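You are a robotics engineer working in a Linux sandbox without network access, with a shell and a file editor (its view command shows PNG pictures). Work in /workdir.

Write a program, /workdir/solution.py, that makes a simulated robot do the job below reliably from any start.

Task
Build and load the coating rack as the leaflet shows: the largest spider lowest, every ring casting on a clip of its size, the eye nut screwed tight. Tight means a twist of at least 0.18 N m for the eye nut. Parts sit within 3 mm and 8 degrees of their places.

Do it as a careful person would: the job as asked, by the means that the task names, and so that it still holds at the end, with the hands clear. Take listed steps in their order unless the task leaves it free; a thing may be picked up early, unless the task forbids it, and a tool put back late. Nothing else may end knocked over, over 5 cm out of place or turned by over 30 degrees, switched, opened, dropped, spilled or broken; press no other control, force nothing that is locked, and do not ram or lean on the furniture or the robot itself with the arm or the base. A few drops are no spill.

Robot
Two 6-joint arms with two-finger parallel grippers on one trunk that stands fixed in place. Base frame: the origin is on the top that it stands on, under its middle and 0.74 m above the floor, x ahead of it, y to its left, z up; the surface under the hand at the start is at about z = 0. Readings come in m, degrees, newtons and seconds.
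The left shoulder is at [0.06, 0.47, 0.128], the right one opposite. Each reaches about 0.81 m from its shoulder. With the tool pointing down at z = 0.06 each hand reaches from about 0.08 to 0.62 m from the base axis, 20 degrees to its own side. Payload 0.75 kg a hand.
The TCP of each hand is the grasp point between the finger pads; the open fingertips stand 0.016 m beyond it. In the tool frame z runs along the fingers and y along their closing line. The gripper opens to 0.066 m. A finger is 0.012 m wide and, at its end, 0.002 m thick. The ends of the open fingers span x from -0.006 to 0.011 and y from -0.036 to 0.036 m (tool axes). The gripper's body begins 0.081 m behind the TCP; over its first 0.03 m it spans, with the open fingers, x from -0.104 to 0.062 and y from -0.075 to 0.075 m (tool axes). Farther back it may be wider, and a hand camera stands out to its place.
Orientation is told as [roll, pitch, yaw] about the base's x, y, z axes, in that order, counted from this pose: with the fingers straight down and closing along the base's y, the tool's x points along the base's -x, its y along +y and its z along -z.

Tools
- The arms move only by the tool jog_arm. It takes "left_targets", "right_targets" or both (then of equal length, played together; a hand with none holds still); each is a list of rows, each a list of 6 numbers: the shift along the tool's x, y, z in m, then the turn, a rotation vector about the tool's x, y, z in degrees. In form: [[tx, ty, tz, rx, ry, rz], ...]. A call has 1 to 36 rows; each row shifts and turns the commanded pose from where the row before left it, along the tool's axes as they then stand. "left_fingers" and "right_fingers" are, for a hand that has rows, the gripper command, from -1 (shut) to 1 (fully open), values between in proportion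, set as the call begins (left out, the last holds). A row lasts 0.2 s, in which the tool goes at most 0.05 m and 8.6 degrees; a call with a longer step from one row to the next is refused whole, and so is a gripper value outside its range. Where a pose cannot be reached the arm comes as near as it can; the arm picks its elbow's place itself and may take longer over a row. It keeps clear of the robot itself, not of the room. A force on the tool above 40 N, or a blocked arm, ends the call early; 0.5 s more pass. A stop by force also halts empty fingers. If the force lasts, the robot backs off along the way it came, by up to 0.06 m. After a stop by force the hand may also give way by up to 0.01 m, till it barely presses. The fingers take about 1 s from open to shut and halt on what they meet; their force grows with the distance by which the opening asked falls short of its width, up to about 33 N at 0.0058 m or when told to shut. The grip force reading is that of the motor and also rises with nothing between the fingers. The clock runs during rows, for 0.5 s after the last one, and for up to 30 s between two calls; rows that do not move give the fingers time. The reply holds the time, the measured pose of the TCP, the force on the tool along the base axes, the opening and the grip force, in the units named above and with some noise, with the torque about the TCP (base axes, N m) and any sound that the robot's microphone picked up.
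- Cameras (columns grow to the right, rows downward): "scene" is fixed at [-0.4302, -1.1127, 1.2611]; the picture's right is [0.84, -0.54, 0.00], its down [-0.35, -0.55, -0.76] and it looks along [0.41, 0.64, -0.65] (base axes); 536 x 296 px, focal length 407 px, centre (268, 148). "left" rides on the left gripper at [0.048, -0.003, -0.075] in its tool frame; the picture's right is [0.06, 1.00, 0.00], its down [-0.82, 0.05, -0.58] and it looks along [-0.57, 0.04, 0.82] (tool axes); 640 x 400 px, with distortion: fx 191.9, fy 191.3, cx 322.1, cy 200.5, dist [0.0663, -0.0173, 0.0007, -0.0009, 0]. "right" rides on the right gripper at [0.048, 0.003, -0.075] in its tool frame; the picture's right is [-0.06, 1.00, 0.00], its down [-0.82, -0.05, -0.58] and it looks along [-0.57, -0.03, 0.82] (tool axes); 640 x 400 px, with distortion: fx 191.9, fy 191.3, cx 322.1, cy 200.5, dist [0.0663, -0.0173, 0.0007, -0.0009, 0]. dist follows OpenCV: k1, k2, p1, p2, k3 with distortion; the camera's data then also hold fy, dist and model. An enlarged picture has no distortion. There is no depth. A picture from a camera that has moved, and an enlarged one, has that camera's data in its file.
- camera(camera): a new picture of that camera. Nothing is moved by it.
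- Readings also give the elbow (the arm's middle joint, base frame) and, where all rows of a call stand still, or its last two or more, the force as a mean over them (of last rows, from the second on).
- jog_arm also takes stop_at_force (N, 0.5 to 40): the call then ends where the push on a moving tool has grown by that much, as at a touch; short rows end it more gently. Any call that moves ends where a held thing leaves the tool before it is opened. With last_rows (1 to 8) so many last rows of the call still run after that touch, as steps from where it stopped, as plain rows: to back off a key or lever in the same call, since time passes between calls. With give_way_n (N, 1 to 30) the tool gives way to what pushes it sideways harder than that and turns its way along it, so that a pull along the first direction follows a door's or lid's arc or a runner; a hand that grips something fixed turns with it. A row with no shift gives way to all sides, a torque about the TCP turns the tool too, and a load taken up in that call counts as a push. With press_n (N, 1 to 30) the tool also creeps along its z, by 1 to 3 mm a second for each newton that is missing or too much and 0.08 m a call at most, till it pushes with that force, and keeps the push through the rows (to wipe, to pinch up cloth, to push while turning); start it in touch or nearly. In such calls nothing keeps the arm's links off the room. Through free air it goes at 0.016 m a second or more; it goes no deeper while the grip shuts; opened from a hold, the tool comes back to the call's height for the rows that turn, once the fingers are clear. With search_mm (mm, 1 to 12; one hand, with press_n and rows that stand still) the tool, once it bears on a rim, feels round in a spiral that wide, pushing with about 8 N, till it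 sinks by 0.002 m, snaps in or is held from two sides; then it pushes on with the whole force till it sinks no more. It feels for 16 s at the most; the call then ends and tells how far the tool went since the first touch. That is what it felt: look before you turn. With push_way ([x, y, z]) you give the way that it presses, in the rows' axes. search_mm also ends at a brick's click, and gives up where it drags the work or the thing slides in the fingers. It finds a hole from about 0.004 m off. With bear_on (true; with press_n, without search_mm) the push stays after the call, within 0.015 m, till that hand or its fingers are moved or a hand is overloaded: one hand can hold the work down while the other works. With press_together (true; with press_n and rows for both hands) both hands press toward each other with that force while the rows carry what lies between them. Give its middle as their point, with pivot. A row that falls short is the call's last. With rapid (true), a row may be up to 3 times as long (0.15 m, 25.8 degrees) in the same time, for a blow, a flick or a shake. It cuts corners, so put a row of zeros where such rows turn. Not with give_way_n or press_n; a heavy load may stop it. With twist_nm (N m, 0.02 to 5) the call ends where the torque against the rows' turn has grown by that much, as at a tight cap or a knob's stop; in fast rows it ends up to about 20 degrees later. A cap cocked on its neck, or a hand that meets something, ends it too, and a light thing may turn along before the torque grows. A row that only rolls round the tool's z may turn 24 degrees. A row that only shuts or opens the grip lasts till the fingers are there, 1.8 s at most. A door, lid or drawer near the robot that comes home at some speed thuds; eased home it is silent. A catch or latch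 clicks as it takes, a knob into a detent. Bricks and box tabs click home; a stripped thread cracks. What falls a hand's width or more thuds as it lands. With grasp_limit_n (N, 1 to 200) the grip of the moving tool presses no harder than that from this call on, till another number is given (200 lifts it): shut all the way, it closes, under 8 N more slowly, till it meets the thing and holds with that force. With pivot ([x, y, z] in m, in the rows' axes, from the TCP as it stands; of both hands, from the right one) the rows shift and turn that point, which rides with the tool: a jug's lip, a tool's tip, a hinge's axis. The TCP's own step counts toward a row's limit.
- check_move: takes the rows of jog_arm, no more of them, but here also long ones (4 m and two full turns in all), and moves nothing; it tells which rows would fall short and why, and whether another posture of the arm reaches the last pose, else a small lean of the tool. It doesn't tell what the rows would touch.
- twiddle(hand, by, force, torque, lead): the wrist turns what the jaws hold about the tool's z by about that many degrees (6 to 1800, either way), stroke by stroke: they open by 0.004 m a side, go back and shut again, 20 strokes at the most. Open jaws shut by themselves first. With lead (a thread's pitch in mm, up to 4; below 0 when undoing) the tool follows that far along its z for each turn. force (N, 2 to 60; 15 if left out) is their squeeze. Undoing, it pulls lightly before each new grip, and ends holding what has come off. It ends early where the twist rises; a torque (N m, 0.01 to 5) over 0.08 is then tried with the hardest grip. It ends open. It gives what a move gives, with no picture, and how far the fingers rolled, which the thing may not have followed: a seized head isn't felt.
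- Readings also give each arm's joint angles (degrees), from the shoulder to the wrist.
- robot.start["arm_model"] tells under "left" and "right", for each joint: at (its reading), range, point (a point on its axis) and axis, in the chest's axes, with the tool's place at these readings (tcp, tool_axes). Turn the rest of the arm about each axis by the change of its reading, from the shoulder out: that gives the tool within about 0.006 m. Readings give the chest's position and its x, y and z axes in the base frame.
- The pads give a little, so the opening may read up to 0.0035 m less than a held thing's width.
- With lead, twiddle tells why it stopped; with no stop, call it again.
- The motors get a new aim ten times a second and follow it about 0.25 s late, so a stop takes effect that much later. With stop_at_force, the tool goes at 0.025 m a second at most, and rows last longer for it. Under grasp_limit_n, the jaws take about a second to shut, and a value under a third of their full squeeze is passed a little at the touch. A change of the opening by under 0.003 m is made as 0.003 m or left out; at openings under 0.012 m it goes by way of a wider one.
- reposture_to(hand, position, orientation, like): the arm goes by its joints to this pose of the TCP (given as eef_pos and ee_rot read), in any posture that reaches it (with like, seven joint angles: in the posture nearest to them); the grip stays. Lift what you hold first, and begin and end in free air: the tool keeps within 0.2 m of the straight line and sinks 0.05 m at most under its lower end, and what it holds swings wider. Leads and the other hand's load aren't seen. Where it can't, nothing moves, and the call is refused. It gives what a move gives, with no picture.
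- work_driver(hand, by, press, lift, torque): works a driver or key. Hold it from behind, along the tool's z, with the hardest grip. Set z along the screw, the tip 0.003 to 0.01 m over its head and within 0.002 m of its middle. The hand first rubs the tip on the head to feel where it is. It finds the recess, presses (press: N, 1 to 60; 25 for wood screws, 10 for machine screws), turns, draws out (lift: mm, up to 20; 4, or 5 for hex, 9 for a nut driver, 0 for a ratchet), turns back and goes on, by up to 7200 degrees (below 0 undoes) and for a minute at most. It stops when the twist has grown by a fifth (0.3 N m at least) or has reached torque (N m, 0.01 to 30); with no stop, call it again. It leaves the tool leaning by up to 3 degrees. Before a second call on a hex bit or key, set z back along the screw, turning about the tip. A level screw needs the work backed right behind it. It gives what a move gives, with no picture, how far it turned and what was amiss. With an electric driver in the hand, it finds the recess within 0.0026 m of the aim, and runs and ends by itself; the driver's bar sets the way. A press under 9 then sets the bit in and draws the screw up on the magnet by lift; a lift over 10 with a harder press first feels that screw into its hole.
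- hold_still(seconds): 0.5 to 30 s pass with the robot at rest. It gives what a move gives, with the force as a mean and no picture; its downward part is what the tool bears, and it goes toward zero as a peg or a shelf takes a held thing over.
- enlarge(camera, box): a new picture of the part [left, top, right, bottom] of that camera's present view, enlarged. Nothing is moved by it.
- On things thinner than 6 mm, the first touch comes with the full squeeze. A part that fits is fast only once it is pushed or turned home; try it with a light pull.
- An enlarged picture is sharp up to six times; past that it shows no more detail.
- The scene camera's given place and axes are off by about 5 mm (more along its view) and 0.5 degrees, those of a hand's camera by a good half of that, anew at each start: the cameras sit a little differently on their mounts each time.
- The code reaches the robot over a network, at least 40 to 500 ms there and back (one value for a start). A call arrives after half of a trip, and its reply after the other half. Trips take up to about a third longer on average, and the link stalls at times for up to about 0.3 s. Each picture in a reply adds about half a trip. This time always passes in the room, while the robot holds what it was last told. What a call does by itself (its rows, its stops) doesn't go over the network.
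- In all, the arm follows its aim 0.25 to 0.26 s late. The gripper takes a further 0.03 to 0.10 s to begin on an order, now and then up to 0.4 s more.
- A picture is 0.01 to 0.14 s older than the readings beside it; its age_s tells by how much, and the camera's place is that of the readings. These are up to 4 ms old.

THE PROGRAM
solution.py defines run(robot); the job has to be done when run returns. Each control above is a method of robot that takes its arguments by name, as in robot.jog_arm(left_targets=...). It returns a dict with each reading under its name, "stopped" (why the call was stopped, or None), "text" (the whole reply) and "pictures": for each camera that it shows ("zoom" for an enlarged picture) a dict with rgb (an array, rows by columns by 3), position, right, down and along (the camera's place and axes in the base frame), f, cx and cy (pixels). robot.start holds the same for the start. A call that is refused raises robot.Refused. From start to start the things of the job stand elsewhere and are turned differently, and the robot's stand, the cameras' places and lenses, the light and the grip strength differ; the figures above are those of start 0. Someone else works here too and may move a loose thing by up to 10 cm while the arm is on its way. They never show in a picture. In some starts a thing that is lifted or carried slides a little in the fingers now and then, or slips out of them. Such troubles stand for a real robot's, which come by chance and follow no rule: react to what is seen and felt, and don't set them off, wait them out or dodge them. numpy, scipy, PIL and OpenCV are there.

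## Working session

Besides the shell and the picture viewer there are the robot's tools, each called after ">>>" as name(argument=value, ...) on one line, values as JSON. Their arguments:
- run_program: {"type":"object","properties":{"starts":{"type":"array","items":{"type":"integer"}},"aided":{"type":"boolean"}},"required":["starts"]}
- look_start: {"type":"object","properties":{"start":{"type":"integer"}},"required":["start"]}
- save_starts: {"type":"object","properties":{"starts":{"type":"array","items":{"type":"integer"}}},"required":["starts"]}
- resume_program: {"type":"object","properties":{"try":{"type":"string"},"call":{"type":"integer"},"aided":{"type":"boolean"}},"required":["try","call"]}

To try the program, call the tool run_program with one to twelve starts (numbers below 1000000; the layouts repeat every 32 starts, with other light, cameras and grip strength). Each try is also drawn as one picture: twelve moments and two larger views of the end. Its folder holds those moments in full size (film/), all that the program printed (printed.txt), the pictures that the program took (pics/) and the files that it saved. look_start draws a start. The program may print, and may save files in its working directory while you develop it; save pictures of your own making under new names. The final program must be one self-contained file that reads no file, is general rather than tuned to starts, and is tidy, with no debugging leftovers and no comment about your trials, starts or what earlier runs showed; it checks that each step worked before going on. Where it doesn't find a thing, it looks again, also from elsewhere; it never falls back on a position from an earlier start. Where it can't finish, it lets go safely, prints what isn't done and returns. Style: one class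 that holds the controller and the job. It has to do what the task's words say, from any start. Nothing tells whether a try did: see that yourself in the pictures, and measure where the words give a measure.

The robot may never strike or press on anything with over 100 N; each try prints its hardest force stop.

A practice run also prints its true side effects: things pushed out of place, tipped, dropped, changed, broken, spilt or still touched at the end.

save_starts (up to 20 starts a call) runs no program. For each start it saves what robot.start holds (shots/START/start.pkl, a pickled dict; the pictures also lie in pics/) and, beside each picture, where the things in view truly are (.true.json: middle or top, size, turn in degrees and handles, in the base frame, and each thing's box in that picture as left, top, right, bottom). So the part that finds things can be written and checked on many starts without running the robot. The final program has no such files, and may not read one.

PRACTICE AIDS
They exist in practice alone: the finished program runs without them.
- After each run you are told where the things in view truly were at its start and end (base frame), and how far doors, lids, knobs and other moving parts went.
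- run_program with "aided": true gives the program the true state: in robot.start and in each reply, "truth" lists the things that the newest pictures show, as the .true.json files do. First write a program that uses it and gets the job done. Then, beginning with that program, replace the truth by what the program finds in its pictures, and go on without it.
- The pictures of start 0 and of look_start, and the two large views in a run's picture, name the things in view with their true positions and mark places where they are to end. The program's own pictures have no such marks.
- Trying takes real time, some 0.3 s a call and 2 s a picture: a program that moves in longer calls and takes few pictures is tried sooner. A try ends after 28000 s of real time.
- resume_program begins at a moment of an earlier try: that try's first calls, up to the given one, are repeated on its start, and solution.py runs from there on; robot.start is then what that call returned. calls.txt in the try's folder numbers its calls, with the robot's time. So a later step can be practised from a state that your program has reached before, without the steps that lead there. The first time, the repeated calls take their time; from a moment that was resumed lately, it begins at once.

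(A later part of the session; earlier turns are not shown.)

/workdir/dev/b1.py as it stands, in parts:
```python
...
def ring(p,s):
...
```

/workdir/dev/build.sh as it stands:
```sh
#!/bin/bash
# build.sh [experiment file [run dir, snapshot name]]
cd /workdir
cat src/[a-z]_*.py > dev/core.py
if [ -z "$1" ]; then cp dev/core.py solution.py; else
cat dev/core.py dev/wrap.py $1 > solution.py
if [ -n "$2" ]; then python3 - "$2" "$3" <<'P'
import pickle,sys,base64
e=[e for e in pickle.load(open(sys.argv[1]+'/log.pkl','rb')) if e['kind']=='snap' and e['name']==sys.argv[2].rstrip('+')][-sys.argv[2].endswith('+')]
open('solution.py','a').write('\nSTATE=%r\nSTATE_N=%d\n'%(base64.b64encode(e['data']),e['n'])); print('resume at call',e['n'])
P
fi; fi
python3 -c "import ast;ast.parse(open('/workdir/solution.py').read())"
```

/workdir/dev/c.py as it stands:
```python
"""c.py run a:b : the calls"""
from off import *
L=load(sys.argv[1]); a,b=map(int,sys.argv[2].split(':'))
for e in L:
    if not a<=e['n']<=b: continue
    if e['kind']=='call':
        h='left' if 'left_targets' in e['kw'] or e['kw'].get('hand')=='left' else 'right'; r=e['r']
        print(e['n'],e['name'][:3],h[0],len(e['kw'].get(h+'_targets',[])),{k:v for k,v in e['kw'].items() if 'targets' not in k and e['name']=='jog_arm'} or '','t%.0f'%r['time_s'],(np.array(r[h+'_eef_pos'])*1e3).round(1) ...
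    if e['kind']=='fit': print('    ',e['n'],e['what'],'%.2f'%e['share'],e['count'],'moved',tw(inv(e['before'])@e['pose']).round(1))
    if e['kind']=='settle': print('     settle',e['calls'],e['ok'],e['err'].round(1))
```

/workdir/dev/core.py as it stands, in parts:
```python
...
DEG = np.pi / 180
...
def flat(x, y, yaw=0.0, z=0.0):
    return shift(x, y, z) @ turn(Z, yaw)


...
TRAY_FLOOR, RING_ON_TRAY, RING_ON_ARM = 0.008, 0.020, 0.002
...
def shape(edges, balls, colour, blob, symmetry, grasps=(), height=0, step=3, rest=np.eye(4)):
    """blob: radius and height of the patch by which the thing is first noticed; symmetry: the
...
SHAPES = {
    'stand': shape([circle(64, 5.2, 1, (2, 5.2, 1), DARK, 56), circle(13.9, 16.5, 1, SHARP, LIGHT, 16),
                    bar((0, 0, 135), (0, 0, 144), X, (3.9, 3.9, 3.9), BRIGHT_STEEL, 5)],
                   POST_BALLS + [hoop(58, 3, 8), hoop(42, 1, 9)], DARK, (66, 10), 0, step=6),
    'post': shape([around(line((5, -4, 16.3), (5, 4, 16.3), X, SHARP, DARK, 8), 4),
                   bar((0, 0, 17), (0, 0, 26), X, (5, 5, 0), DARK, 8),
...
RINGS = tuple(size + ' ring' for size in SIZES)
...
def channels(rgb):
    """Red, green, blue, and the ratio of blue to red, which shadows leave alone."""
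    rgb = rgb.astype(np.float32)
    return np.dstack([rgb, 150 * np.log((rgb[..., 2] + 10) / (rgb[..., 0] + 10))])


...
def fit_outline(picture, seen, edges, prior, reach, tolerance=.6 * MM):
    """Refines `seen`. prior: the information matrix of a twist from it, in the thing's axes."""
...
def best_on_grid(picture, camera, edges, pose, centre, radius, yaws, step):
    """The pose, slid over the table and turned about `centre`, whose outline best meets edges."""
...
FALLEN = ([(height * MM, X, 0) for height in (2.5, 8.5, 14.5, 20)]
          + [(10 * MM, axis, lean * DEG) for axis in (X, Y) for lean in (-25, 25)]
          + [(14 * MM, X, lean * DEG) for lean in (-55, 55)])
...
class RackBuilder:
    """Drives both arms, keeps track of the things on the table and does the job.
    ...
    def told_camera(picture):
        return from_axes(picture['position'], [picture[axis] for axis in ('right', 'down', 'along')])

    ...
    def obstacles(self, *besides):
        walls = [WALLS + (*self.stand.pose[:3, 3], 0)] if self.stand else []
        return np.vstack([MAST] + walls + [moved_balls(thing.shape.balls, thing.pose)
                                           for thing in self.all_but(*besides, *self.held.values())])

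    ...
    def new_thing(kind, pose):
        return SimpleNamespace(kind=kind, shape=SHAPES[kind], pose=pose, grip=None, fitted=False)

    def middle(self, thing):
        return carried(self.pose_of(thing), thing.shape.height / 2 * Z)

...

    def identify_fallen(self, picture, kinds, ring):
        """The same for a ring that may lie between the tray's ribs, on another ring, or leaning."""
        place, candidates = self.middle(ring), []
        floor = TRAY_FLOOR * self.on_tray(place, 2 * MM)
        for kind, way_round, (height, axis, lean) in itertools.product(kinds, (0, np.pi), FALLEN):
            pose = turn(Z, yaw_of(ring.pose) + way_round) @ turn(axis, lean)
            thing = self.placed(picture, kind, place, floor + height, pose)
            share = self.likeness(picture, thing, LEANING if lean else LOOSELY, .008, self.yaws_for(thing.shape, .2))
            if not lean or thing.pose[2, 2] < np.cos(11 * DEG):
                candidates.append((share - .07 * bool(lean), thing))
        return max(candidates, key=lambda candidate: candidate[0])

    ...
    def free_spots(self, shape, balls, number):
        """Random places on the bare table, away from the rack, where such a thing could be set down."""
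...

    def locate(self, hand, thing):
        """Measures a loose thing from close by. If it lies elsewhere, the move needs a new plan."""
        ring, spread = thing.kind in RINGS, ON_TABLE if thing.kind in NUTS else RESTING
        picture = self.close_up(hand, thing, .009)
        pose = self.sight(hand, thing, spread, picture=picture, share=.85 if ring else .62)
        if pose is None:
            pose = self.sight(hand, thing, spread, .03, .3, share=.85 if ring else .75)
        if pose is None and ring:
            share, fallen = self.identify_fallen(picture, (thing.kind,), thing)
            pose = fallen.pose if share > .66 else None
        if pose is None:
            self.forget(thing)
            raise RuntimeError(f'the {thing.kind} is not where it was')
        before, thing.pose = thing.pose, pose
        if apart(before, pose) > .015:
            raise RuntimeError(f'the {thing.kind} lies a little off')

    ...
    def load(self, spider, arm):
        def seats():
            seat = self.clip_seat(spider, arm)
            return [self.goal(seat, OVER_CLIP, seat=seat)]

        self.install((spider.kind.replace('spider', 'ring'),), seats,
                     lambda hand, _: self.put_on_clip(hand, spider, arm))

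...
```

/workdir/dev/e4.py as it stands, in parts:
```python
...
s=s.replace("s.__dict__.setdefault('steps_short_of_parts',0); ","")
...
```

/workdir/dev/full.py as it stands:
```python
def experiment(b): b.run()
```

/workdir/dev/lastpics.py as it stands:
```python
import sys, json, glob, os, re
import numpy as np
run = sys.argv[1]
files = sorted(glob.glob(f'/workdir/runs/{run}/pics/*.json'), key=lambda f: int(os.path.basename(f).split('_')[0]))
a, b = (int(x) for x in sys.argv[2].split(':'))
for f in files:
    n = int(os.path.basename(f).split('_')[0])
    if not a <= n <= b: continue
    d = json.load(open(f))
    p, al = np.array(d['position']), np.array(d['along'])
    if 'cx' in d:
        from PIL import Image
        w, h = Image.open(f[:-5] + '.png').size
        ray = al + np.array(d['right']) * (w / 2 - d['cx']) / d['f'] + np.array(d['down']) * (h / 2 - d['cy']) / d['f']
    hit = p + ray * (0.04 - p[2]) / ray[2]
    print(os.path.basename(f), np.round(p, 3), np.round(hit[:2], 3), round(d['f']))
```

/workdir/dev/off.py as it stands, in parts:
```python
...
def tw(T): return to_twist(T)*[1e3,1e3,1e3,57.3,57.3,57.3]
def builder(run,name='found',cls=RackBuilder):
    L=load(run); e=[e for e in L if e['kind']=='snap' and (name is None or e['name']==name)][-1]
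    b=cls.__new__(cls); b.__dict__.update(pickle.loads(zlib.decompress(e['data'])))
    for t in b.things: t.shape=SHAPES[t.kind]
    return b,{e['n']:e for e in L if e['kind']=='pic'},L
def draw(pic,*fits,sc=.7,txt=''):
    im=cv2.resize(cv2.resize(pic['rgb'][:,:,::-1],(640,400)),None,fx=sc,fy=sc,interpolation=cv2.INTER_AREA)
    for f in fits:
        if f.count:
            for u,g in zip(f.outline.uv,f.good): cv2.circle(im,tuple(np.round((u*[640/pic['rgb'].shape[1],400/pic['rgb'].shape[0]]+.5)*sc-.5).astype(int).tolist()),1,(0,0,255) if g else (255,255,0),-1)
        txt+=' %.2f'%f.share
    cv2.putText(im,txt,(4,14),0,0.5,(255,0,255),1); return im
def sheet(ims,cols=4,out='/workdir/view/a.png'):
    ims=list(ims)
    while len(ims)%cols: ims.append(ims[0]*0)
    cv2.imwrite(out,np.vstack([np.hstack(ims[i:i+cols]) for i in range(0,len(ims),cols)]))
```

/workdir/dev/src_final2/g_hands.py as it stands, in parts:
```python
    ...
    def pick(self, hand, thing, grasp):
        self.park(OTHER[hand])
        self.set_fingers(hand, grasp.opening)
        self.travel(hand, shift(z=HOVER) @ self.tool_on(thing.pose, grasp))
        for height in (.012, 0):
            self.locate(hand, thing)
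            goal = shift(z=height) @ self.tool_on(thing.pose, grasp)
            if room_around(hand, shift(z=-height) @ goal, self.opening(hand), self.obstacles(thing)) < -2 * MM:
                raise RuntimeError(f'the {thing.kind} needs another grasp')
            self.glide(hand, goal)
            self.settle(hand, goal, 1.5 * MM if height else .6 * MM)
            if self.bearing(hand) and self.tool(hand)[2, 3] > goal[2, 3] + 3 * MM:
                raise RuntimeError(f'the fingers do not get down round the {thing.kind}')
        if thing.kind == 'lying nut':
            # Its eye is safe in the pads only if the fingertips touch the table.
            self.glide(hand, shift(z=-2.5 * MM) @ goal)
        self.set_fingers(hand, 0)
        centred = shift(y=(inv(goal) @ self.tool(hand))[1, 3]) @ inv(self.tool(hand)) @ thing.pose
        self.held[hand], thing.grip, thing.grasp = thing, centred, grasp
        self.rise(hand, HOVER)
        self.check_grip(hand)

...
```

View /workdir/view/g3.png

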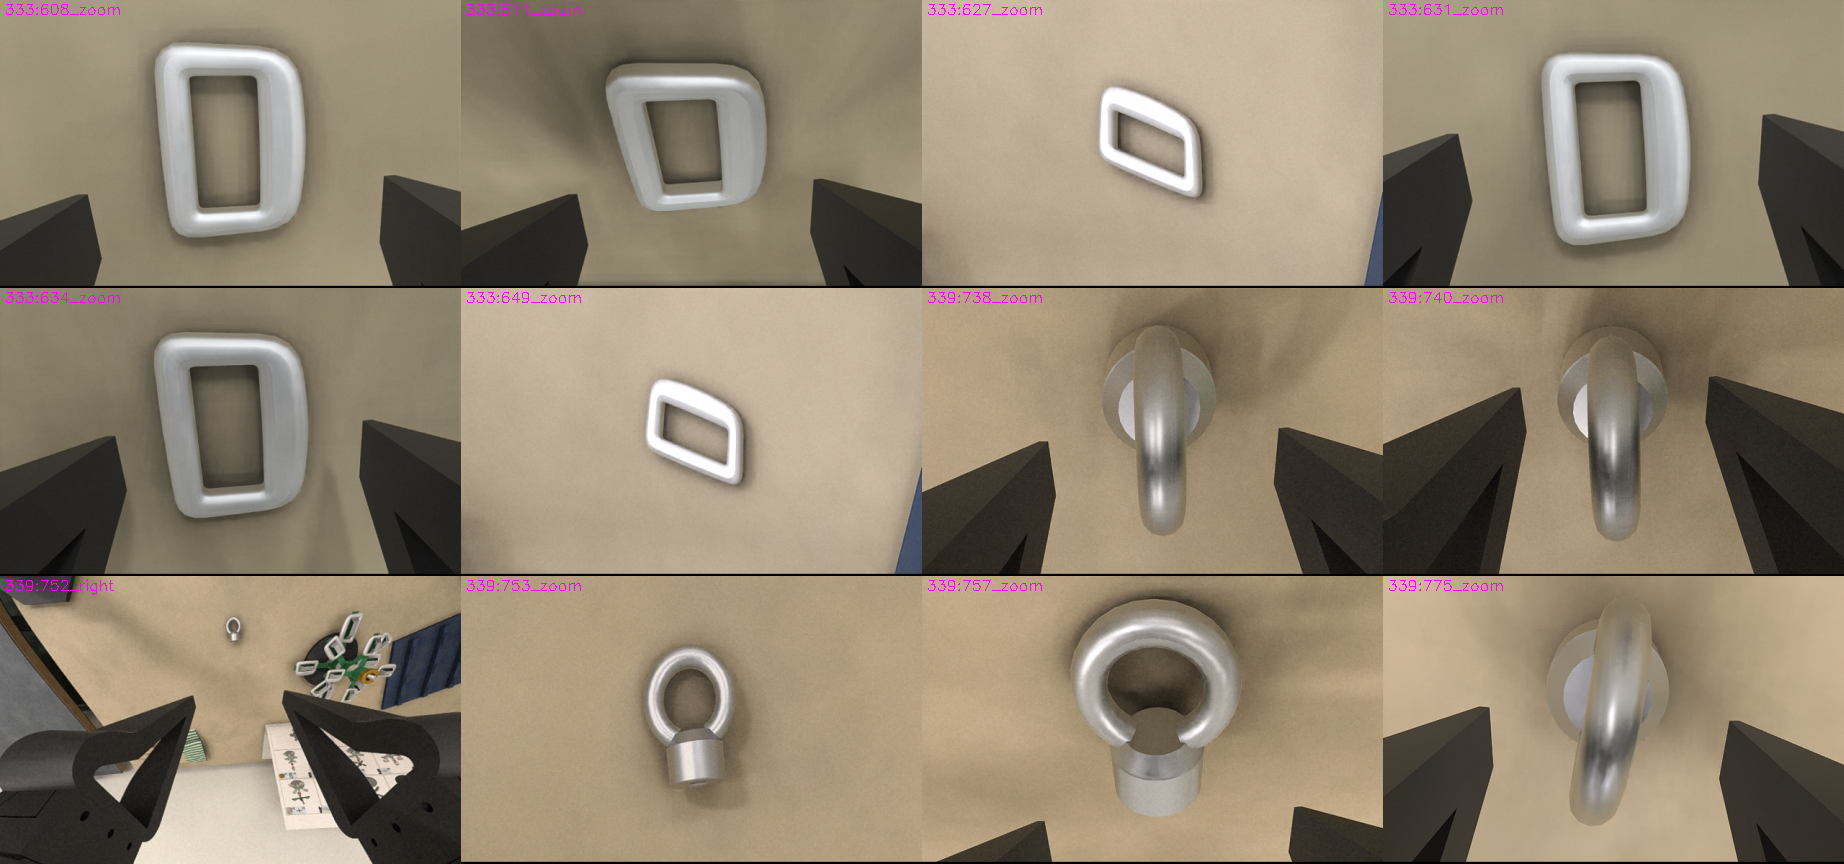

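```bash
cd /workdir/dev; cat off.py; cat ../runs/062_start333/pics/608_zoom.json; echo; python - <<'P'
import json,numpy as np
for n in (599,608,611,631,634,653,656,658,660):
    try: d=json.load(open(f'/workdir/runs/062_start333/pics/{n}_zoom.json'))
    except: continue
    print(n,np.round(d['position'],3),np.round(d['along'],2),np.round(d['right'],2))
P
python lastpics.py 062_start333 650:680
```

```text
"""offline helper: a builder restored from a run's snapshot"""
import sys,zlib; sys.path.insert(0,'/workdir/dev')
from v import *
from core import *
np.set_printoptions(precision=2,suppress=True,linewidth=170)
def tw(T): return to_twist(T)*[1e3,1e3,1e3,57.3,57.3,57.3]
def builder(run,name='found',cls=RackBuilder):
    L=load(run); e=[e for e in L if e['kind']=='snap' and (name is None or e['name']==name)][-1]
    b=cls.__new__(cls); b.__dict__.update(pickle.loads(zlib.decompress(e['data'])))
    for t in b.things: t.shape=SHAPES[t.kind]
    return b,{e['n']:e for e in L if e['kind']=='pic'},L
def draw(pic,*fits,sc=.7,txt=''):
    im=cv2.resize(cv2.resize(pic['rgb'][:,:,::-1],(640,400)),None,fx=sc,fy=sc,interpolation=cv2.INTER_AREA)
    for f in fits:
        if f.count:
            for u,g in zip(f.outline.uv,f.good): cv2.circle(im,tuple(np.round((u*[640/pic['rgb'].shape[1],400/pic['rgb'].shape[0]]+.5)*sc-.5).astype(int).tolist()),1,(0,0,255) if g else (255,255,0),-1)
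        txt+=' %.2f'%f.share
    cv2.putText(im,txt,(4,14),0,0.5,(255,0,255),1); return im
def sheet(ims,cols=4,out='/workdir/view/a.png'):
    ims=list(ims)
    while len(ims)%cols: ims.append(ims[0]*0)
    cv2.imwrite(out,np.vstack([np.hstack(ims[i:i+cols]) for i in range(0,len(ims),cols)]))
{"position": [0.1576, -0.0334, 0.1281], "right": [-0.9584, 0.284, -0.0278], "down": [0.2212, 0.8008, 0.5567], "along": [0.1803, 0.5273, -0.8303], "f": 907.1, "cx": 350.1, "cy": 460.0, "age_s": 0.049}
599 [ 0.182 -0.036  0.139] [-0.02  0.41 -0.91] [-0.99  0.11  0.07]
608 [ 0.158 -0.033  0.128] [ 0.18  0.53 -0.83] [-0.96  0.28 -0.03]
611 [ 0.14  -0.077  0.076] [ 0.28  0.88 -0.37] [-0.95  0.3  -0.01]
631 [ 0.157 -0.032  0.134] [ 0.15  0.3  -0.94] [-0.94  0.34 -0.04]
634 [ 0.15  -0.061  0.104] [ 0.21  0.58 -0.79] [-0.95  0.33 -0.01]
653 [ 0.148 -0.062  0.126] [ 0.22  0.59 -0.78] [-0.94  0.33 -0.02]
653_zoom.json [ 0.148 -0.062  0.126] [ 0.164 -0.031] 917
654_zoom.json [ 0.148 -0.062  0.126] [ 0.164 -0.031] 483
657_zoom.json [ 0.15  -0.061  0.106] [ 0.163 -0.032] 793
662_zoom.json [ 0.15  -0.062  0.127] [ 0.171 -0.019] 798
665_zoom.json [ 0.307 -0.121  0.228] [ 0.308 -0.235] 868
666_zoom.json [ 0.307 -0.121  0.228] [ 0.309 -0.166] 379
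674_zoom.json [ 0.305 -0.127  0.228] [ 0.313 -0.201] 896
678_zoom.json [0.267 0.196 0.152] [0.302 0.189] 974
680_zoom.json [0.269 0.196 0.131] [0.303 0.19 ] 861
```

```bash
cd /workdir/dev; cat > r1.py <<'P'
from off import *
import json
from PIL import Image
ims=[]
sh=SHAPES['small ring']
for n in (608,611,631,634,653,657):
    d=json.load(open(f'/workdir/runs/062_start333/pics/{n}_zoom.json'))
    rgb=np.array(Image.open(f'/workdir/runs/062_start333/pics/{n}_zoom.png').convert('RGB'))
    pic=dict(d,rgb=rgb,image=channels(rgb)); cam=RackBuilder.told_camera(pic)
    h,w=rgb.shape[:2]
    ray=np.array(d['along'])+np.array(d['right'])*(w/2-d['cx'])/d['f']+np.array(d['down'])*(h/2-d['cy'])/d['f']
    best=None
    for z in (-.006,0,.006):
        p=cam[:3,3]+ray*(z-cam[2,3])/ray[2]
        pose=best_on_grid(pic,cam,sh.edges,flat(*p[:2],0,z),p,.008,np.linspace(-np.pi,np.pi,73),.0015)
        seen=inv(cam)@pose
        for k in range(3):
            f=fit_outline(pic,seen,sh.edges,np.diag(np.array([.01,.01,.01,.1,.1,.3])**-2),.0026); seen=f.seen
        if best is None or f.share>best.share: best=f
    P=cam@best.seen
    print(n,best.share,best.count,len(sh.edges),tw(P), P[2,:3])
    ims.append(draw(pic,best,sc=1,txt=str(n)))
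sheet(ims,3)
P
python r1.py
```

```text
608 0.9166666666666666 55 60 [176.28   0.99   9.21  -5.56   3.11  74.75] [-0.09 -0.04  0.99]
611 0.85 51 60 [167.97  -4.32  12.29  -2.44   0.58  75.58] [-0.03 -0.03  1.  ]
631 0.9666666666666667 58 60 [171.35 -15.7    4.37  13.01 -19.33  72.74] [ 0.37 -0.02  0.93]
634 0.8833333333333333 53 60 [169.17 -20.1    9.6   -3.88   1.75  73.91] [-0.06 -0.03  1.  ]
653 0.9 54 60 [169.79 -18.52  10.33  -4.41   2.38  73.77] [-0.07 -0.03  1.  ]
657 0.8833333333333333 53 60 [169.11 -19.64   9.53  -3.79   1.9   74.06] [-0.06 -0.03  1.  ]
```

View /workdir/view/a.png

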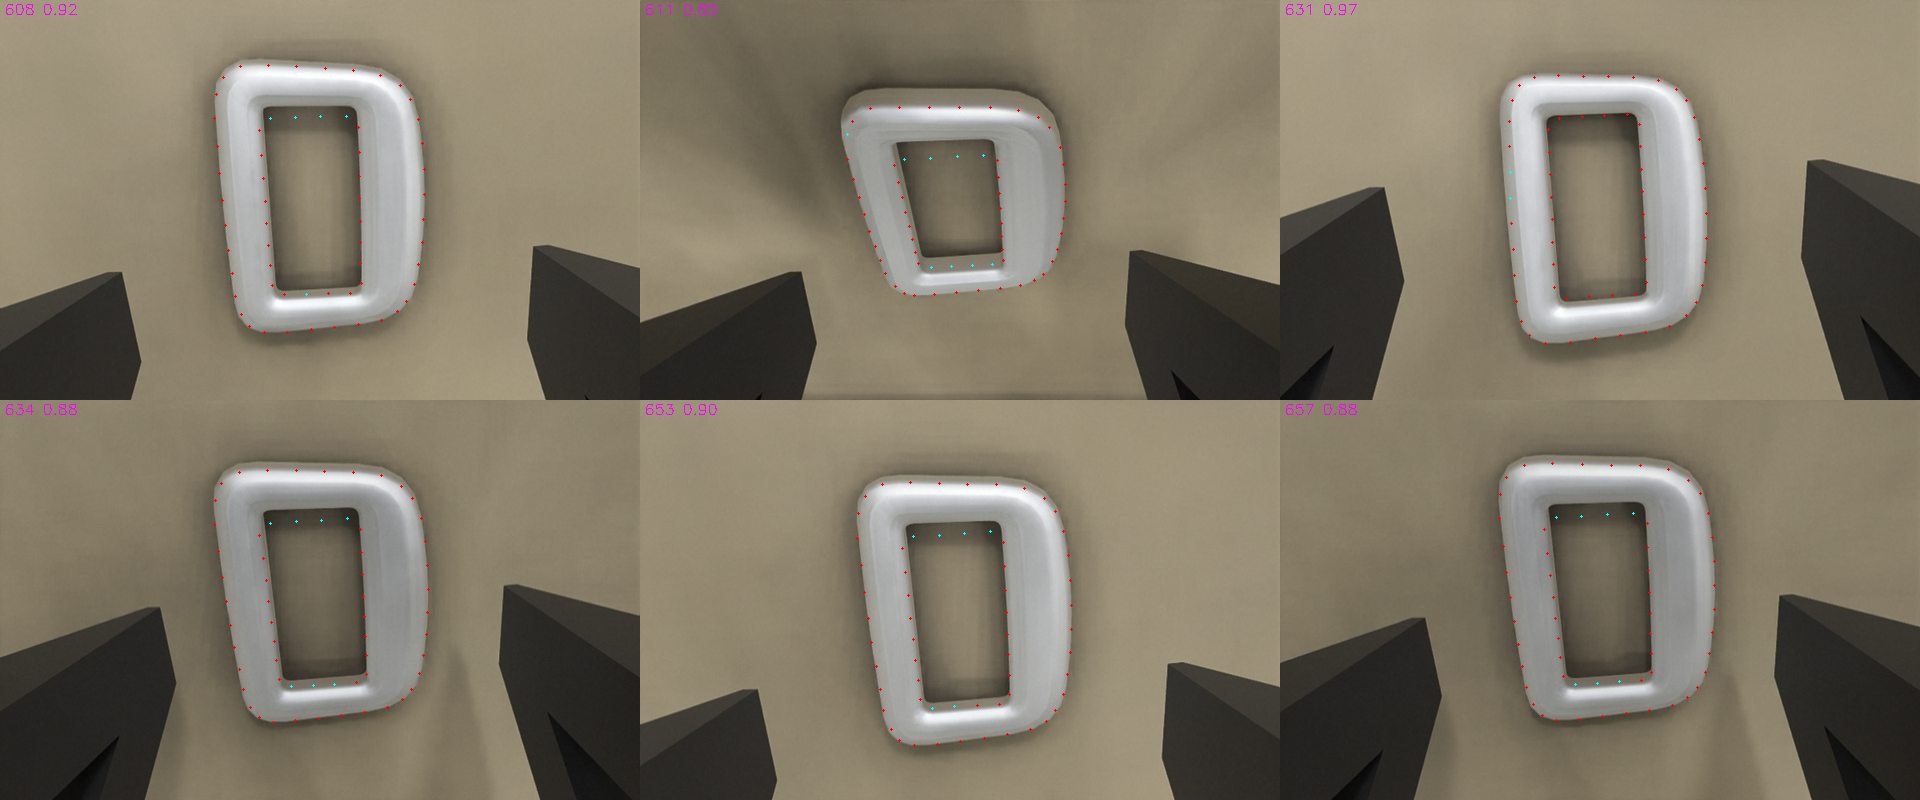

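```bash
cd /workdir/dev; cat > r2.py <<'P'
from off import *
import glob
sh=[]
for d in sorted(glob.glob('/workdir/runs/0[56][0-9]_*/log.pkl')):
    run=d.split('/')[-2]
    L=load(run)
    for i,e in enumerate(L):
        if e['kind']=='note' and e['what']=='fallen':
            P=e['pose']; print(run,e['n'],e['thing'],'%.2f'%e['share'],(P[:3,3]*1e3).round(),'tilt %.0f'%(np.arccos(min(1,P[2,2]))/DEG))
    pics={e['n']:e for e in L if e['kind']=='pic'}
    for i,e in enumerate(L):
        if e['kind']=='fit' and 'ring' in e['what'] and L[i-1]['kind']=='pic' and abs(e['before'][2,3])<.003 and e['n'] in pics and pics[e['n']]['cam'][2,3]<.17:
            sh.append((e['share'],run,e['n'],e['what']))
sh.sort(); print(len(sh)); print(sh[:25]); print(np.percentile([s[0] for s in sh],[1,5,10,25,50]))
P
python r2.py
```

```text
050_start59 613 small ring 0.87 [179. -11.   5.] tilt 0
050_start60 242 large ring 0.91 [159. -95.  -1.] tilt 0
050_start63 524 small ring 0.92 [413. 549.  26.] tilt 0
050_start66 263 large ring 0.00 [ 166. -114.    6.] tilt 0
050_start67 76 small ring 0.90 [394. 304.  25.] tilt 0
050_start68 567 small ring 0.93 [359. 106.  21.] tilt 12
055_start202 77 small ring 0.88 [384. 419.  26.] tilt 0
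055_start207 79 small ring 0.90 [404. 232.  25.] tilt 0
055_start209 79 small ring 0.90 [378. 411.  25.] tilt 0
059_start150 77 small ring 0.85 [403. 233.  25.] tilt 0
059_start212 266 medium ring 0.84 [280. 157.  18.] tilt 0
059_start212 288 large ring 0.84 [283. 152.   7.] tilt 16
059_start212 292 large ring 0.90 [284. 153.   7.] tilt 14
059_start214 76 small ring 0.85 [403. 232.  25.] tilt 0
059_start214 76 small ring 0.85 [406. 167.  25.] tilt 0
061_start322 260 large ring 0.93 [160. -99.   0.] tilt 1
061_start324 586 small ring 0.93 [359. 104.  21.] tilt 12
147
[(np.float64(0.0), '050_start66', 262, 'large ring'), (np.float64(0.0), '050_start66', 263, 'large ring'), (np.float64(0.7), '050_start59', 612, 'small ring'), (np.float64(0.7333333333333333), '050_start59', 613, 'small ring'), (np.float64(0.7875), '055_start206', 394, 'medium ring'), (np.float64(0.7954545454545454), '055_start205', 244, 'large ring'), (np.float64(0.8068181818181818), '050_start60', 241, 'large ring'), (np.float64(0.8166666666666667), '055_start206', 595, 'small ring'), (np.float64(0.8181818181818182), '050_start60', 237, 'large ring'), (np.float64(0.8181818181818182), '050_start60', 242, 'large ring'), (np.float64(0.8181818181818182), '059_start216', 219, 'large ring'), (np.float64(0.8181818181818182), '061_start322', 260, 'large ring'), (np.float64(0.8295454545454546), '061_start322', 259, 'large ring'), (np.float64(0.8333333333333334), '055_start205', 595, 'small ring'), (np.float64(0.8333333333333334), '055_start205', 640, 'small ring'), (np.float64(0.8409090909090909), '061_start322', 256, 'large ring'), (np.float64(0.85), '061_start324', 697, 'small ring'), (np.float64(0.8666666666666667), '059_start219', 655, 'small ring'), (np.float64(0.8666666666666667), '061_start324', 700, 'small ring'),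 (np.float64(0.8833333333333333), '055_start206', 596, 'small ring'), (np.float64(0.8833333333333333), '059_start219', 614, 'small ring'), (np.float64(0.8875), '055_start206', 395, 'medium ring'), (np.float64(0.8875), '061_start322', 357, 'medium ring'), (np.float64(0.9), '055_start206', 593, 'small ring'), (np.float64(0.9), '059_start218', 466, 'small ring')]
[0.32 0.82 0.84 0.95 0.99]
```

```bash
cd /workdir/dev; cat ed.py; python - <<'P'
import glob
def sub(a,b):
    hits=[f for f in glob.glob('/workdir/src/*.py') if a in open(f).read()]
    assert len(hits)==1 and open(hits[0]).read().count(a)==1,(a,hits)
    s=open(hits[0]).read(); open(hits[0],'w').write(s.replace(a,b))
sub("def identify_fallen(self, picture, kinds, ring):","def identify_fallen(self, picture, kinds, ring, rests=FALLEN):")
sub("itertools.product(kinds, (0, np.pi), FALLEN):","itertools.product(kinds, (0, np.pi), rests):")
sub('''    def locate(self, hand, thing):
''','''    def possible_rests(self, ring):
        """How a ring may lie. One that was seen flat, with nothing near to prop it up, can only be flat."""
        balls = self.obstacles(ring)
        gap = np.min(norm(balls[:, :3] - self.middle(ring), axis=1) - balls[:, 3])
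        return FALLEN[:1] if gap > ring.shape.radius and ring.pose[2, 2] > np.cos(5 * DEG) else FALLEN

    def locate(self, hand, thing):
''')
sub("self.identify_fallen(picture, (thing.kind,), thing)","self.identify_fallen(picture, (thing.kind,), thing, self.possible_rests(thing))")
P
cat > r3.py <<'P'
from off import *
b,pics,L=builder('061_start322')
print([(t.kind[0],len(b.possible_rests(t))) for t in b.things if 'ring' in t.kind])
for kind in RINGS:
    r=b.new_thing(kind,None); n=[]
    for s in b.free_spots(r.shape,b.obstacles(),100):
        r.pose=s.pose; n.append(len(b.possible_rests(r)))
    print(kind,r.shape.radius,np.bincount(n))
P
cd ..; dev/build.sh /workdir/dev/full.py; cd dev; python r3.py; diff -r ../src src_final2
```

```text
def sub(f,a,b):
    s=open('/workdir/src/'+f).read(); assert s.count(a)==1,(f,a,s.count(a))
    open('/workdir/src/'+f,'w').write(s.replace(a,b))
def cut(f,a,b,new):
    s=open('/workdir/src/'+f).read(); i=s.index(a); j=s.index(b,i) if b else len(s)
    open('/workdir/src/'+f,'w').write(s[:i]+new+s[j:])
[('m', 10), ('m', 10), ('l', 10), ('l', 10), ('l', 10), ('m', 10), ('m', 10), ('l', 10), ('s', 10), ('s', 10), ('s', 10), ('s', 10)]
large ring 0.026769030397717136 [  0 100]
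medium ring 0.022207963990006067 [  0 100]
small ring 0.01726554060929575 [  0 100]
diff -r ../src/e_seeing.py src_final2/e_seeing.py
143c143
<     def identify_fallen(self, picture, kinds, ring, rests=FALLEN):
---
>     def identify_fallen(self, picture, kinds, ring):
147c147
<         for kind, way_round, (height, axis, lean) in itertools.product(kinds, (0, np.pi), rests):
---
>         for kind, way_round, (height, axis, lean) in itertools.product(kinds, (0, np.pi), FALLEN):
diff -r ../src/g_hands.py src_final2/g_hands.py
48,53d47
<     def possible_rests(self, ring):
<         """How a ring may lie. One that was seen flat, with nothing near to prop it up, can only be flat."""
<         balls = self.obstacles(ring)
<         gap = np.min(norm(balls[:, :3] - self.middle(ring), axis=1) - balls[:, 3])
<         return FALLEN[:1] if gap > ring.shape.radius and ring.pose[2, 2] > np.cos(5 * DEG) else FALLEN
< 
62c56
<             share, fallen = self.identify_fallen(picture, (thing.kind,), thing, self.possible_rests(thing))
---
>             share, fallen = self.identify_fallen(picture, (thing.kind,), thing)
```

>>> run_program(starts=[333,59], aided=true)

```text
start 333: the program ran to its end; ended at 1686 s after 912 calls; force stops 0; side effects: none; picture: runs/063_start333/film.png
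truly, at the start (base frame, m): spacer middle [0.438, -0.159, 0.008], turned -161.0 degrees; large spider middle [0.276, -0.374, 0.01], turned -49.0 degrees; large ring casting middle [0.199, 0.3, 0.023], turned -21.0 degrees; large ring casting middle [0.175, 0.239, 0.023], turned -21.0 degrees; large ring casting middle [0.151, 0.178, 0.023], turned -21.0 degrees; large ring casting middle [0.127, 0.116, 0.023], turned -21.0 degrees; spacer middle [0.457, -0.537, 0.008], turned 35.0 degrees; medium spider middle [0.276, -0.572, 0.01], turned -44.0 degrees; medium ring casting middle [0.272, 0.272, 0.023], turned -21.0 degrees; medium ring casting middle [0.247, 0.21, 0.023], turned -21.0 degrees; medium ring casting middle [0.223, 0.149, 0.023], turned -21.0 degrees; medium ring casting middle [0.199, 0.087, 0.023], turned -21.0 degrees; spacer middle [0.462, -0.713, 0.008], turned -23.0 degrees; small spider middle [0.445, -0.355, 0.01], turned -45.0 degrees; small ring casting middle [0.335, 0.247, 0.023], turned -21.0 degrees; small ring casting middle [0.311, 0.185, 0.023], turned -21.0 degrees
truly, at the end (base frame, m): spacer middle [0.31, -0.14, 0.098], turned 101.0 degrees; large spider middle [0.31, -0.14, 0.044], turned 89.0 degrees; large ring casting middle [0.31, -0.064, 0.039], turned 88.0 degrees; large ring casting middle [0.385, -0.14, 0.039], turned -2.0 degrees; large ring casting middle [0.31, -0.214, 0.039], turned -92.0 degrees; large ring casting middle [0.235, -0.139, 0.039], turned 178.0 degrees; spacer middle [0.31, -0.14, 0.062], turned -51.0 degrees; medium spider middle [0.31, -0.139, 0.08], turned 133.0 degrees; medium ring casting middle [0.266, -0.095, 0.075], turned 133.0 degrees; medium ring casting middle [0.353, -0.183,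 0.075], turned -47.0 degrees; medium ring casting middle [0.354, -0.095, 0.075], turned 44.0 degrees; medium ring casting middle [0.266, -0.182, 0.075], turned -137.0 degrees; spacer middle [0.31, -0.14, 0.026], turned 70.0 degrees; small spider middle [0.31, -0.14, 0.116], turned 176.0 degrees; small ring casting middle [0.308, -0.189, 0.111], turned -93.0 degrees; small ring casting middle [0.361, -0.142, 0.111], turned -4.0 degrees
S LS LR LR> LR LR> LR LR S MS MR MR MR> MR MR> MR S SS SR SR> SR Trying again: the small ring is not in the fingers.
 [581 put away]
SR SR> SR SR C LN> N <5.9 17N><-2.5 12N>||||||23 22 25 27 28 32 38 38 base 0.04
The rack is built and loaded, its eye nut tight.
cpu 96 calls 912

start 59: the program ran to its end; ended at 1730 s after 877 calls; force stops 0; side effects: none; picture: runs/063_start59/film.png
truly, at the start (base frame, m): spacer middle [0.49, -0.573, 0.008], turned 170.0 degrees; large spider middle [0.285, -0.375, 0.01], turned -45.0 degrees; large ring casting middle [0.188, 0.293, 0.023], turned -8.0 degrees; large ring casting middle [0.179, 0.228, 0.023], turned -8.0 degrees; large ring casting middle [0.169, 0.162, 0.023], turned -8.0 degrees; large ring casting middle [0.16, 0.097, 0.023], turned -8.0 degrees; spacer middle [0.395, -0.533, 0.008], turned -90.0 degrees; medium spider middle [0.244, -0.586, 0.01], turned -49.0 degrees; medium ring casting middle [0.265, 0.282, 0.023], turned -8.0 degrees; medium ring casting middle [0.256, 0.216, 0.023], turned -8.0 degrees; medium ring casting middle [0.246, 0.151, 0.023], turned -8.0 degrees; medium ring casting middle [0.237, 0.086, 0.023], turned -8.0 degrees; spacer middle [0.629, -0.462, 0.008], turned 56.0 degrees; small spider middle [0.445, -0.355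, 0.01], turned -45.0 degrees; small ring casting middle [0.332, 0.272, 0.023], turned -8.0 degrees; small ring casting middle [0.323, 0.206, 0.023], turned -8.0 degrees
truly, at the end (base frame, m): spacer middle [0.31, -0.14, 0.026], turned 28.0 degrees; large spider middle [0.31, -0.14, 0.044], turned 88.0 degrees; large ring casting middle [0.311, -0.065, 0.039], turned 88.0 degrees; large ring casting middle [0.31, -0.214, 0.039], turned -92.0 degrees; large ring casting middle [0.385, -0.14, 0.039], turned -1.0 degrees; large ring casting middle [0.235, -0.14, 0.039], turned 178.0 degrees; spacer middle [0.31, -0.139, 0.062], turned 124.0 degrees; medium spider middle [0.31, -0.14, 0.08], turned 132.0 degrees; medium ring casting middle [0.352, -0.185, 0.075], turned -49.0 degrees; medium ring casting middle [0.355, -0.097, 0.075], turned 43.0 degrees; medium ring casting middle [0.267, -0.095, 0.075], turned 132.0 degrees; medium ring casting middle [0.265, -0.183, 0.075], turned -137.0 degrees; spacer middle [0.31, -0.139, 0.098], turned 83.0 degrees; small spider middle [0.31, -0.14, 0.116], turned 177.0 degrees; small ring casting middle [0.308, -0.189, 0.111], turned -93.0 degrees; small ring casting middle [0.36, -0.141, 0.111], turned -3.0 degrees
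S LS LR LR LR> LR LR> LR S MS MR MR> MR MR> MR MR S SS  [519 grip [-1.   1.2  5.4  0.1  0.2 -0.1]]
SR SR> SR  [587 grip [-5.1 -0.1 -0.9 -0.7 -6.1 -3.9]]
 [589 grip [-4.1  1.2  2.9  1.3  4.5  1.6]]
SR> SR SR C LN> N <7.0 17N><-1.7 10N>||||||19 19 24 25 28 29 34 32 base 0.04
The rack is built and loaded, its eye nut tight.
cpu 91 calls 877
```

```bash
cd /workdir/dev; python c.py 063_start333 566:581 | cut -c1-190 | head -60; python - <<'P'
from off import *
L=load('063_start333')
for e in L:
    if 566<=e['n']<=600:
        if e['kind']=='fit' and 'ring' in e['what']: print(e['n'],'%.2f'%e['share'],(e['pose'][:3,3]*1e3).round(1),'before',(e['before'][:3,3]*1e3).round(1))
        if e['kind']=='pic': print('truth',e['n'],[ (t.get('middle'),t.get('turn')) for t in (e['truth'] or []) if 'small ring' in str(t.get('name')) and t['middle'][2]<.01])
P
```

```text
566 jog l 7  t1079 [181.9  -1.9  28.2] [2.9, 4.5, 81.2] F [-0.2, 3.1, -0.1] T [-0.07, 0.0, -0.02] w 0.0255 21.0 
     settle 0 True [-0.6  0.8  1.4 -0.1 -0.2 -0.2]
567 jog l 5  t1081 [182.5  -3.1  23.3] [3.0, 4.6, 81.2] F [1.6, -0.6, 0.5] T [0.09, 0.01, -0.02] w 0.0255 20.8 
568 jog l 2 {'left_fingers': 0.21766666666666667} t1082 [182.8  -2.7  21.8] [2.9, 4.4, 81.1] F [0.6, 0.5, 1.1] T [0.03, 0.02, -0.01] w 0.0405 0.1 
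569 jog l 7  t1084 [182.6  -1.6  57.2] [3.1, 4.4, 81.2] F [-0.6, 0.3, -1.7] T [-0.09, -0.05, 0.0] w 0.0405 0.1 
570 jog l 29  t1091 [244.8 463.5 274.7] [-3.1, 1.5, 4.5] F [0.4, -0.8, 0.7] T [-0.01, -0.02, 0.01] w 0.0405 0.1 
571 jog r 2 {'right_fingers': 0.21766666666666667} t1092 [ 261.8 -469.3  270.6] [-1.8, -3.5, 2.1] F [1.5, -0.3, -0.5] T [-0.01, 0.0, 0.01] w 0.0405 0.1 
572 jog r 34  t1099 [172.5   9.8  51.5] [-1.4, 1.5, 76.8] F [0.4, 0.6, 1.3] T [-0.04, 0.03, 0.0] w 0.0405 0.1 
     573 small ring 0.78 47 moved [ 0.8 -1.7 -0.6  0.   0.  -1.7]
     574 small ring 0.70 42 moved [ 0.7 -1.7 -0.1 -0.   0.  -1.6]
     573 small ring 0.68 41 moved [ 0.7 -1.7 -0.3  0.   0.  -1.7]
     573 small ring 0.57 34 moved [-0.9  1.7 -0.2  0.   0.  -2.1]
575 jog r 6  t1102 [175.8   8.7  28.4] [-1.4, 1.1, 75.1] F [-0.2, 0.2, 1.7] T [-0.09, 0.01, -0.02] w 0.0405 0.0 
     settle 0 True [-0.6 -0.6 -0.3 -0.  -0.3  0. ]
     576 small ring 0.80 48 moved [ 0.4 -0.1 -0.3  0.   0.  -0.1]
     577 small ring 0.77 46 moved [ 0.3 -0.1  0.   0.   0.  -0.3]
     576 small ring 0.70 42 moved [ 0.4 -0.1 -0.3  0.   0.1 -0.1]
     576 small ring 0.55 33 moved [-0.6  0.2 -0.2  0.   0.  -0.5]
578 jog r 6  t1104 [175.2   7.6  15.4] [-1.4, 1.7, 75.1] F [-0.5, -0.8, 0.1] T [-0.04, 0.01, 0.01] w 0.0405 0.0 
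579 rep r 0  t1105 [175.4   8.2  16.4] [-1.4, 1.5, 75.1] F [0.7, 0.7, -1.7] T [-0.04, -0.04, -0.01] w 0.0405 0.1 
     settle 1 True [ 0.4 -0.3 -0.3  0.   0.1 -0.1]
580 jog r 2 {'right_fingers': -1.0} t1106 [176.    9.6  19.8] [-1.4, 1.0, 75.1] F [0.9, -0.5, -1.3] T [0.04, 0.02, -0.03] w 0.0 14.2 
581 jog r 7  t1108 [175.9   9.6  56. ] [-1.4, 0.7, 75.1] F [-0.3, 0.2, -1.0] T [0.07, 0.0, -0.01] w 0.0 13.7 Traceback (most recent call last):
  File "<stdin>", line 6, in <module>
KeyError: 'middle'
```

```bash
cd /workdir/dev; python - <<'P'
from off import *
L=load('063_start333')
for e in L:
    if 566<=e['n']<=604:
        if e['kind']=='fit' and 'ring' in e['what'] and e['share']>.6 and e['pose'][2,3]<.01: print(e['n'],'%.2f'%e['share'],(e['pose'][:3,3]*1e3).round(1),'before',(e['before'][:3,3]*1e3).round(1))
        if e['kind']=='pic' and e['n'] in(573,576): print('truth',e['n'],[{k:v for k,v in t.items() if k!='box'} for t in (e['truth'] or []) if 'small ring' in str(t)][:2])
P
python c.py 063_start333 592:603 | cut -c1-170 | grep -v "ring 0.[0-5]"; python mv.py 3 1 063_start333:573,576,577
```

```text
truth 573 [{'name': 'small ring casting', 'centre': [0.18, -0.012, 0.003], 'size': [0.035, 0.027, 0.005], 'yaw': 74.0, 'tilt': 0, 'foot_top_z': [0.0, 0.005]}, {'name': 'small ring casting', 'centre': [0.311, 0.185, 0.023], 'size': [0.035, 0.027, 0.005], 'yaw': -21.0, 'tilt': 0, 'foot_top_z': [0.02, 0.025]}]
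573 0.78 [182.2 -10.3  -0.6] before [180.4 -10.5   0. ]
574 0.70 [182.3 -10.3  -0.1] before [180.4 -10.5   0. ]
573 0.68 [182.2 -10.3  -0.3] before [180.4 -10.5   0. ]
truth 576 [{'name': 'small ring casting', 'centre': [0.18, -0.012, 0.003], 'size': [0.035, 0.027, 0.005], 'yaw': 74.0, 'tilt': 0, 'foot_top_z': [0.0, 0.005]}, {'name': 'small ring casting', 'centre': [0.311, 0.185, 0.023], 'size': [0.035, 0.027, 0.005], 'yaw': -21.0, 'tilt': 0, 'foot_top_z': [0.02, 0.025]}]
576 0.80 [182.4 -10.   -0.6] before [182.2 -10.3  -0.3]
577 0.77 [182.4 -10.   -0.2] before [182.2 -10.3  -0.3]
576 0.70 [182.4 -10.   -0.3] before [182.2 -10.4   0. ]
588 0.85 [170.8 -37.3  -0. ] before [170.  -37.7   0. ]
592 1.00 [171.4 -36.8   0. ] before [170.8 -37.3   0. ]
596 0.85 [171.8 -35.2  -0.7] before [171.4 -36.8   0. ]
597 0.92 [171.9 -35.3   0.3] before [171.4 -36.8   0. ]
599 0.85 [171.7 -35.2  -0.6] before [171.9 -35.3   0.3]
600 1.00 [171.9 -35.2   1. ] before [171.9 -35.3   0.3]
     592 small ring 1.00 60 moved [ 0.6  0.5  0.   0.2 -0.1 78.5]
593 jog l 22  t1135 [244.5 464.3 274.2] [-3.1, 2.1, 4.5] F [1.4, -0.6, 0.9] T [-0.02, 0.04, 0.02] w 0.0657 0.1 
594 jog r 2 {'right_fingers': 0.21766666666666667} t1136 [ 263.1 -468.9  269.6] [-1.8, -3.6, 1.8] F [0.1, -0.8, -0.6] T [0.01, 0.0, 0.02] w 0.0399 0.1 
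595 jog r 32  t1144 [165.2 -15.   48.8] [-1.7, 15.9, 80.8] F [0.4, 0.1, 0.8] T [-0.07, 0.01, 0.02] w 0.0399 0.0 
     596 small ring 0.85 51 moved [ 1.7 -0.1 -0.7  0.   0.  -0.2]
     597 small ring 0.92 55 moved [ 1.6 -0.2  0.3 -0.   0.   0.4]
598 jog r 6  t1146 [165.1 -14.5  26.1] [-1.6, 16.4, 81.1] F [-1.1, 0.8, 0.7] T [-0.06, 0.04, -0.01] w 0.0399 0.1 
     settle 0 True [ 0.2  0.5 -0.9 -0.1  0.1 -0.1]
     599 small ring 0.85 51 moved [ 0.1  0.2 -0.9  0.  -0.  -0.6]
     600 small ring 1.00 60 moved [ 0.2 -0.   0.7 -0.   0.   0.3]
601 jog r 6  t1148 [165.4 -14.4  15.5] [-1.6, 16.4, 81.2] F [0.5, -0.8, 0.8] T [-0.07, 0.04, -0.03] w 0.0399 0.1 
602 rep r 0  t1149 [165.3 -14.5  14.8] [-1.6, 16.4, 81.2] F [0.5, 0.0, 1.2] T [-0.1, 0.0, -0.03] w 0.0399 0.2 
603 rep r 0  t1150 [165.6 -15.1  13.4] [-2.0, 16.4, 81.4] F [1.1, 3.0, 1.1] T [-0.07, 0.02, -0.04] w 0.0399 0.1 
```

View /workdir/view/a.png

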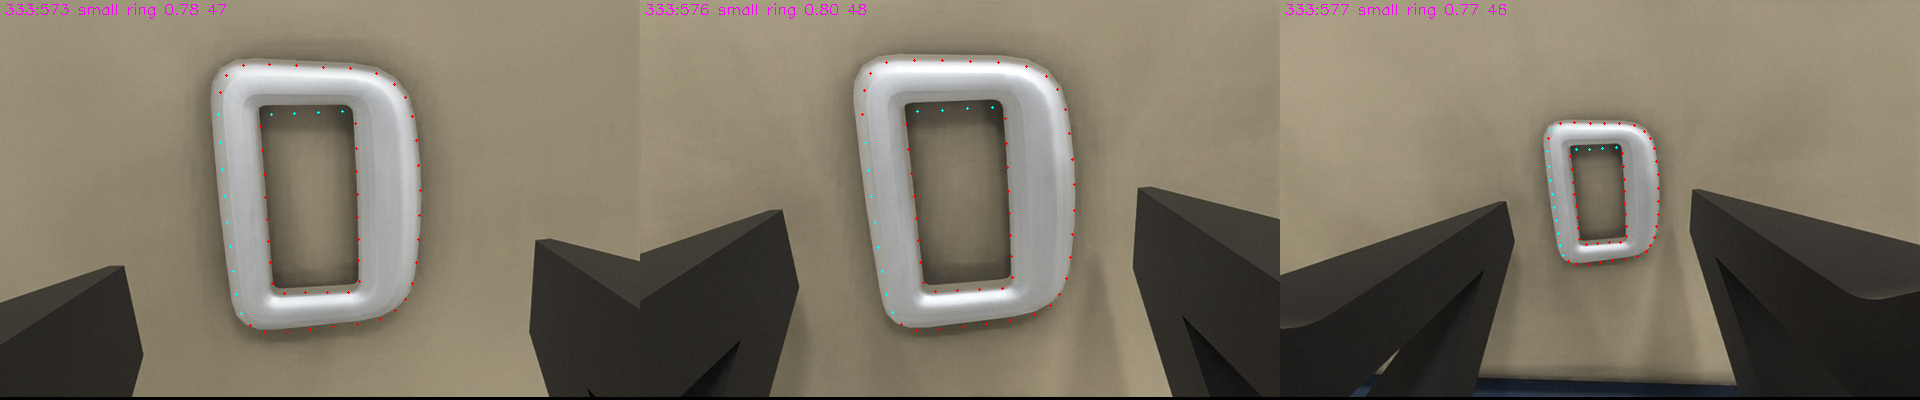

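```bash
cd /workdir/dev; python - <<'P'
from ed import *
sub('g_hands.py',"""        if thing.kind == 'lying nut':
            # Its eye is safe in the pads only if the fingertips touch the table.
""","""        if thing.kind == 'lying nut' or thing.kind in RINGS and thing.pose[2, 3] < TRAY_FLOOR / 2:
            # What is low and rounded is safe in the pads only if the fingertips touch the table.
""")
P
cd ..; dev/build.sh /workdir/dev/full.py
```

```text
(no output)
```

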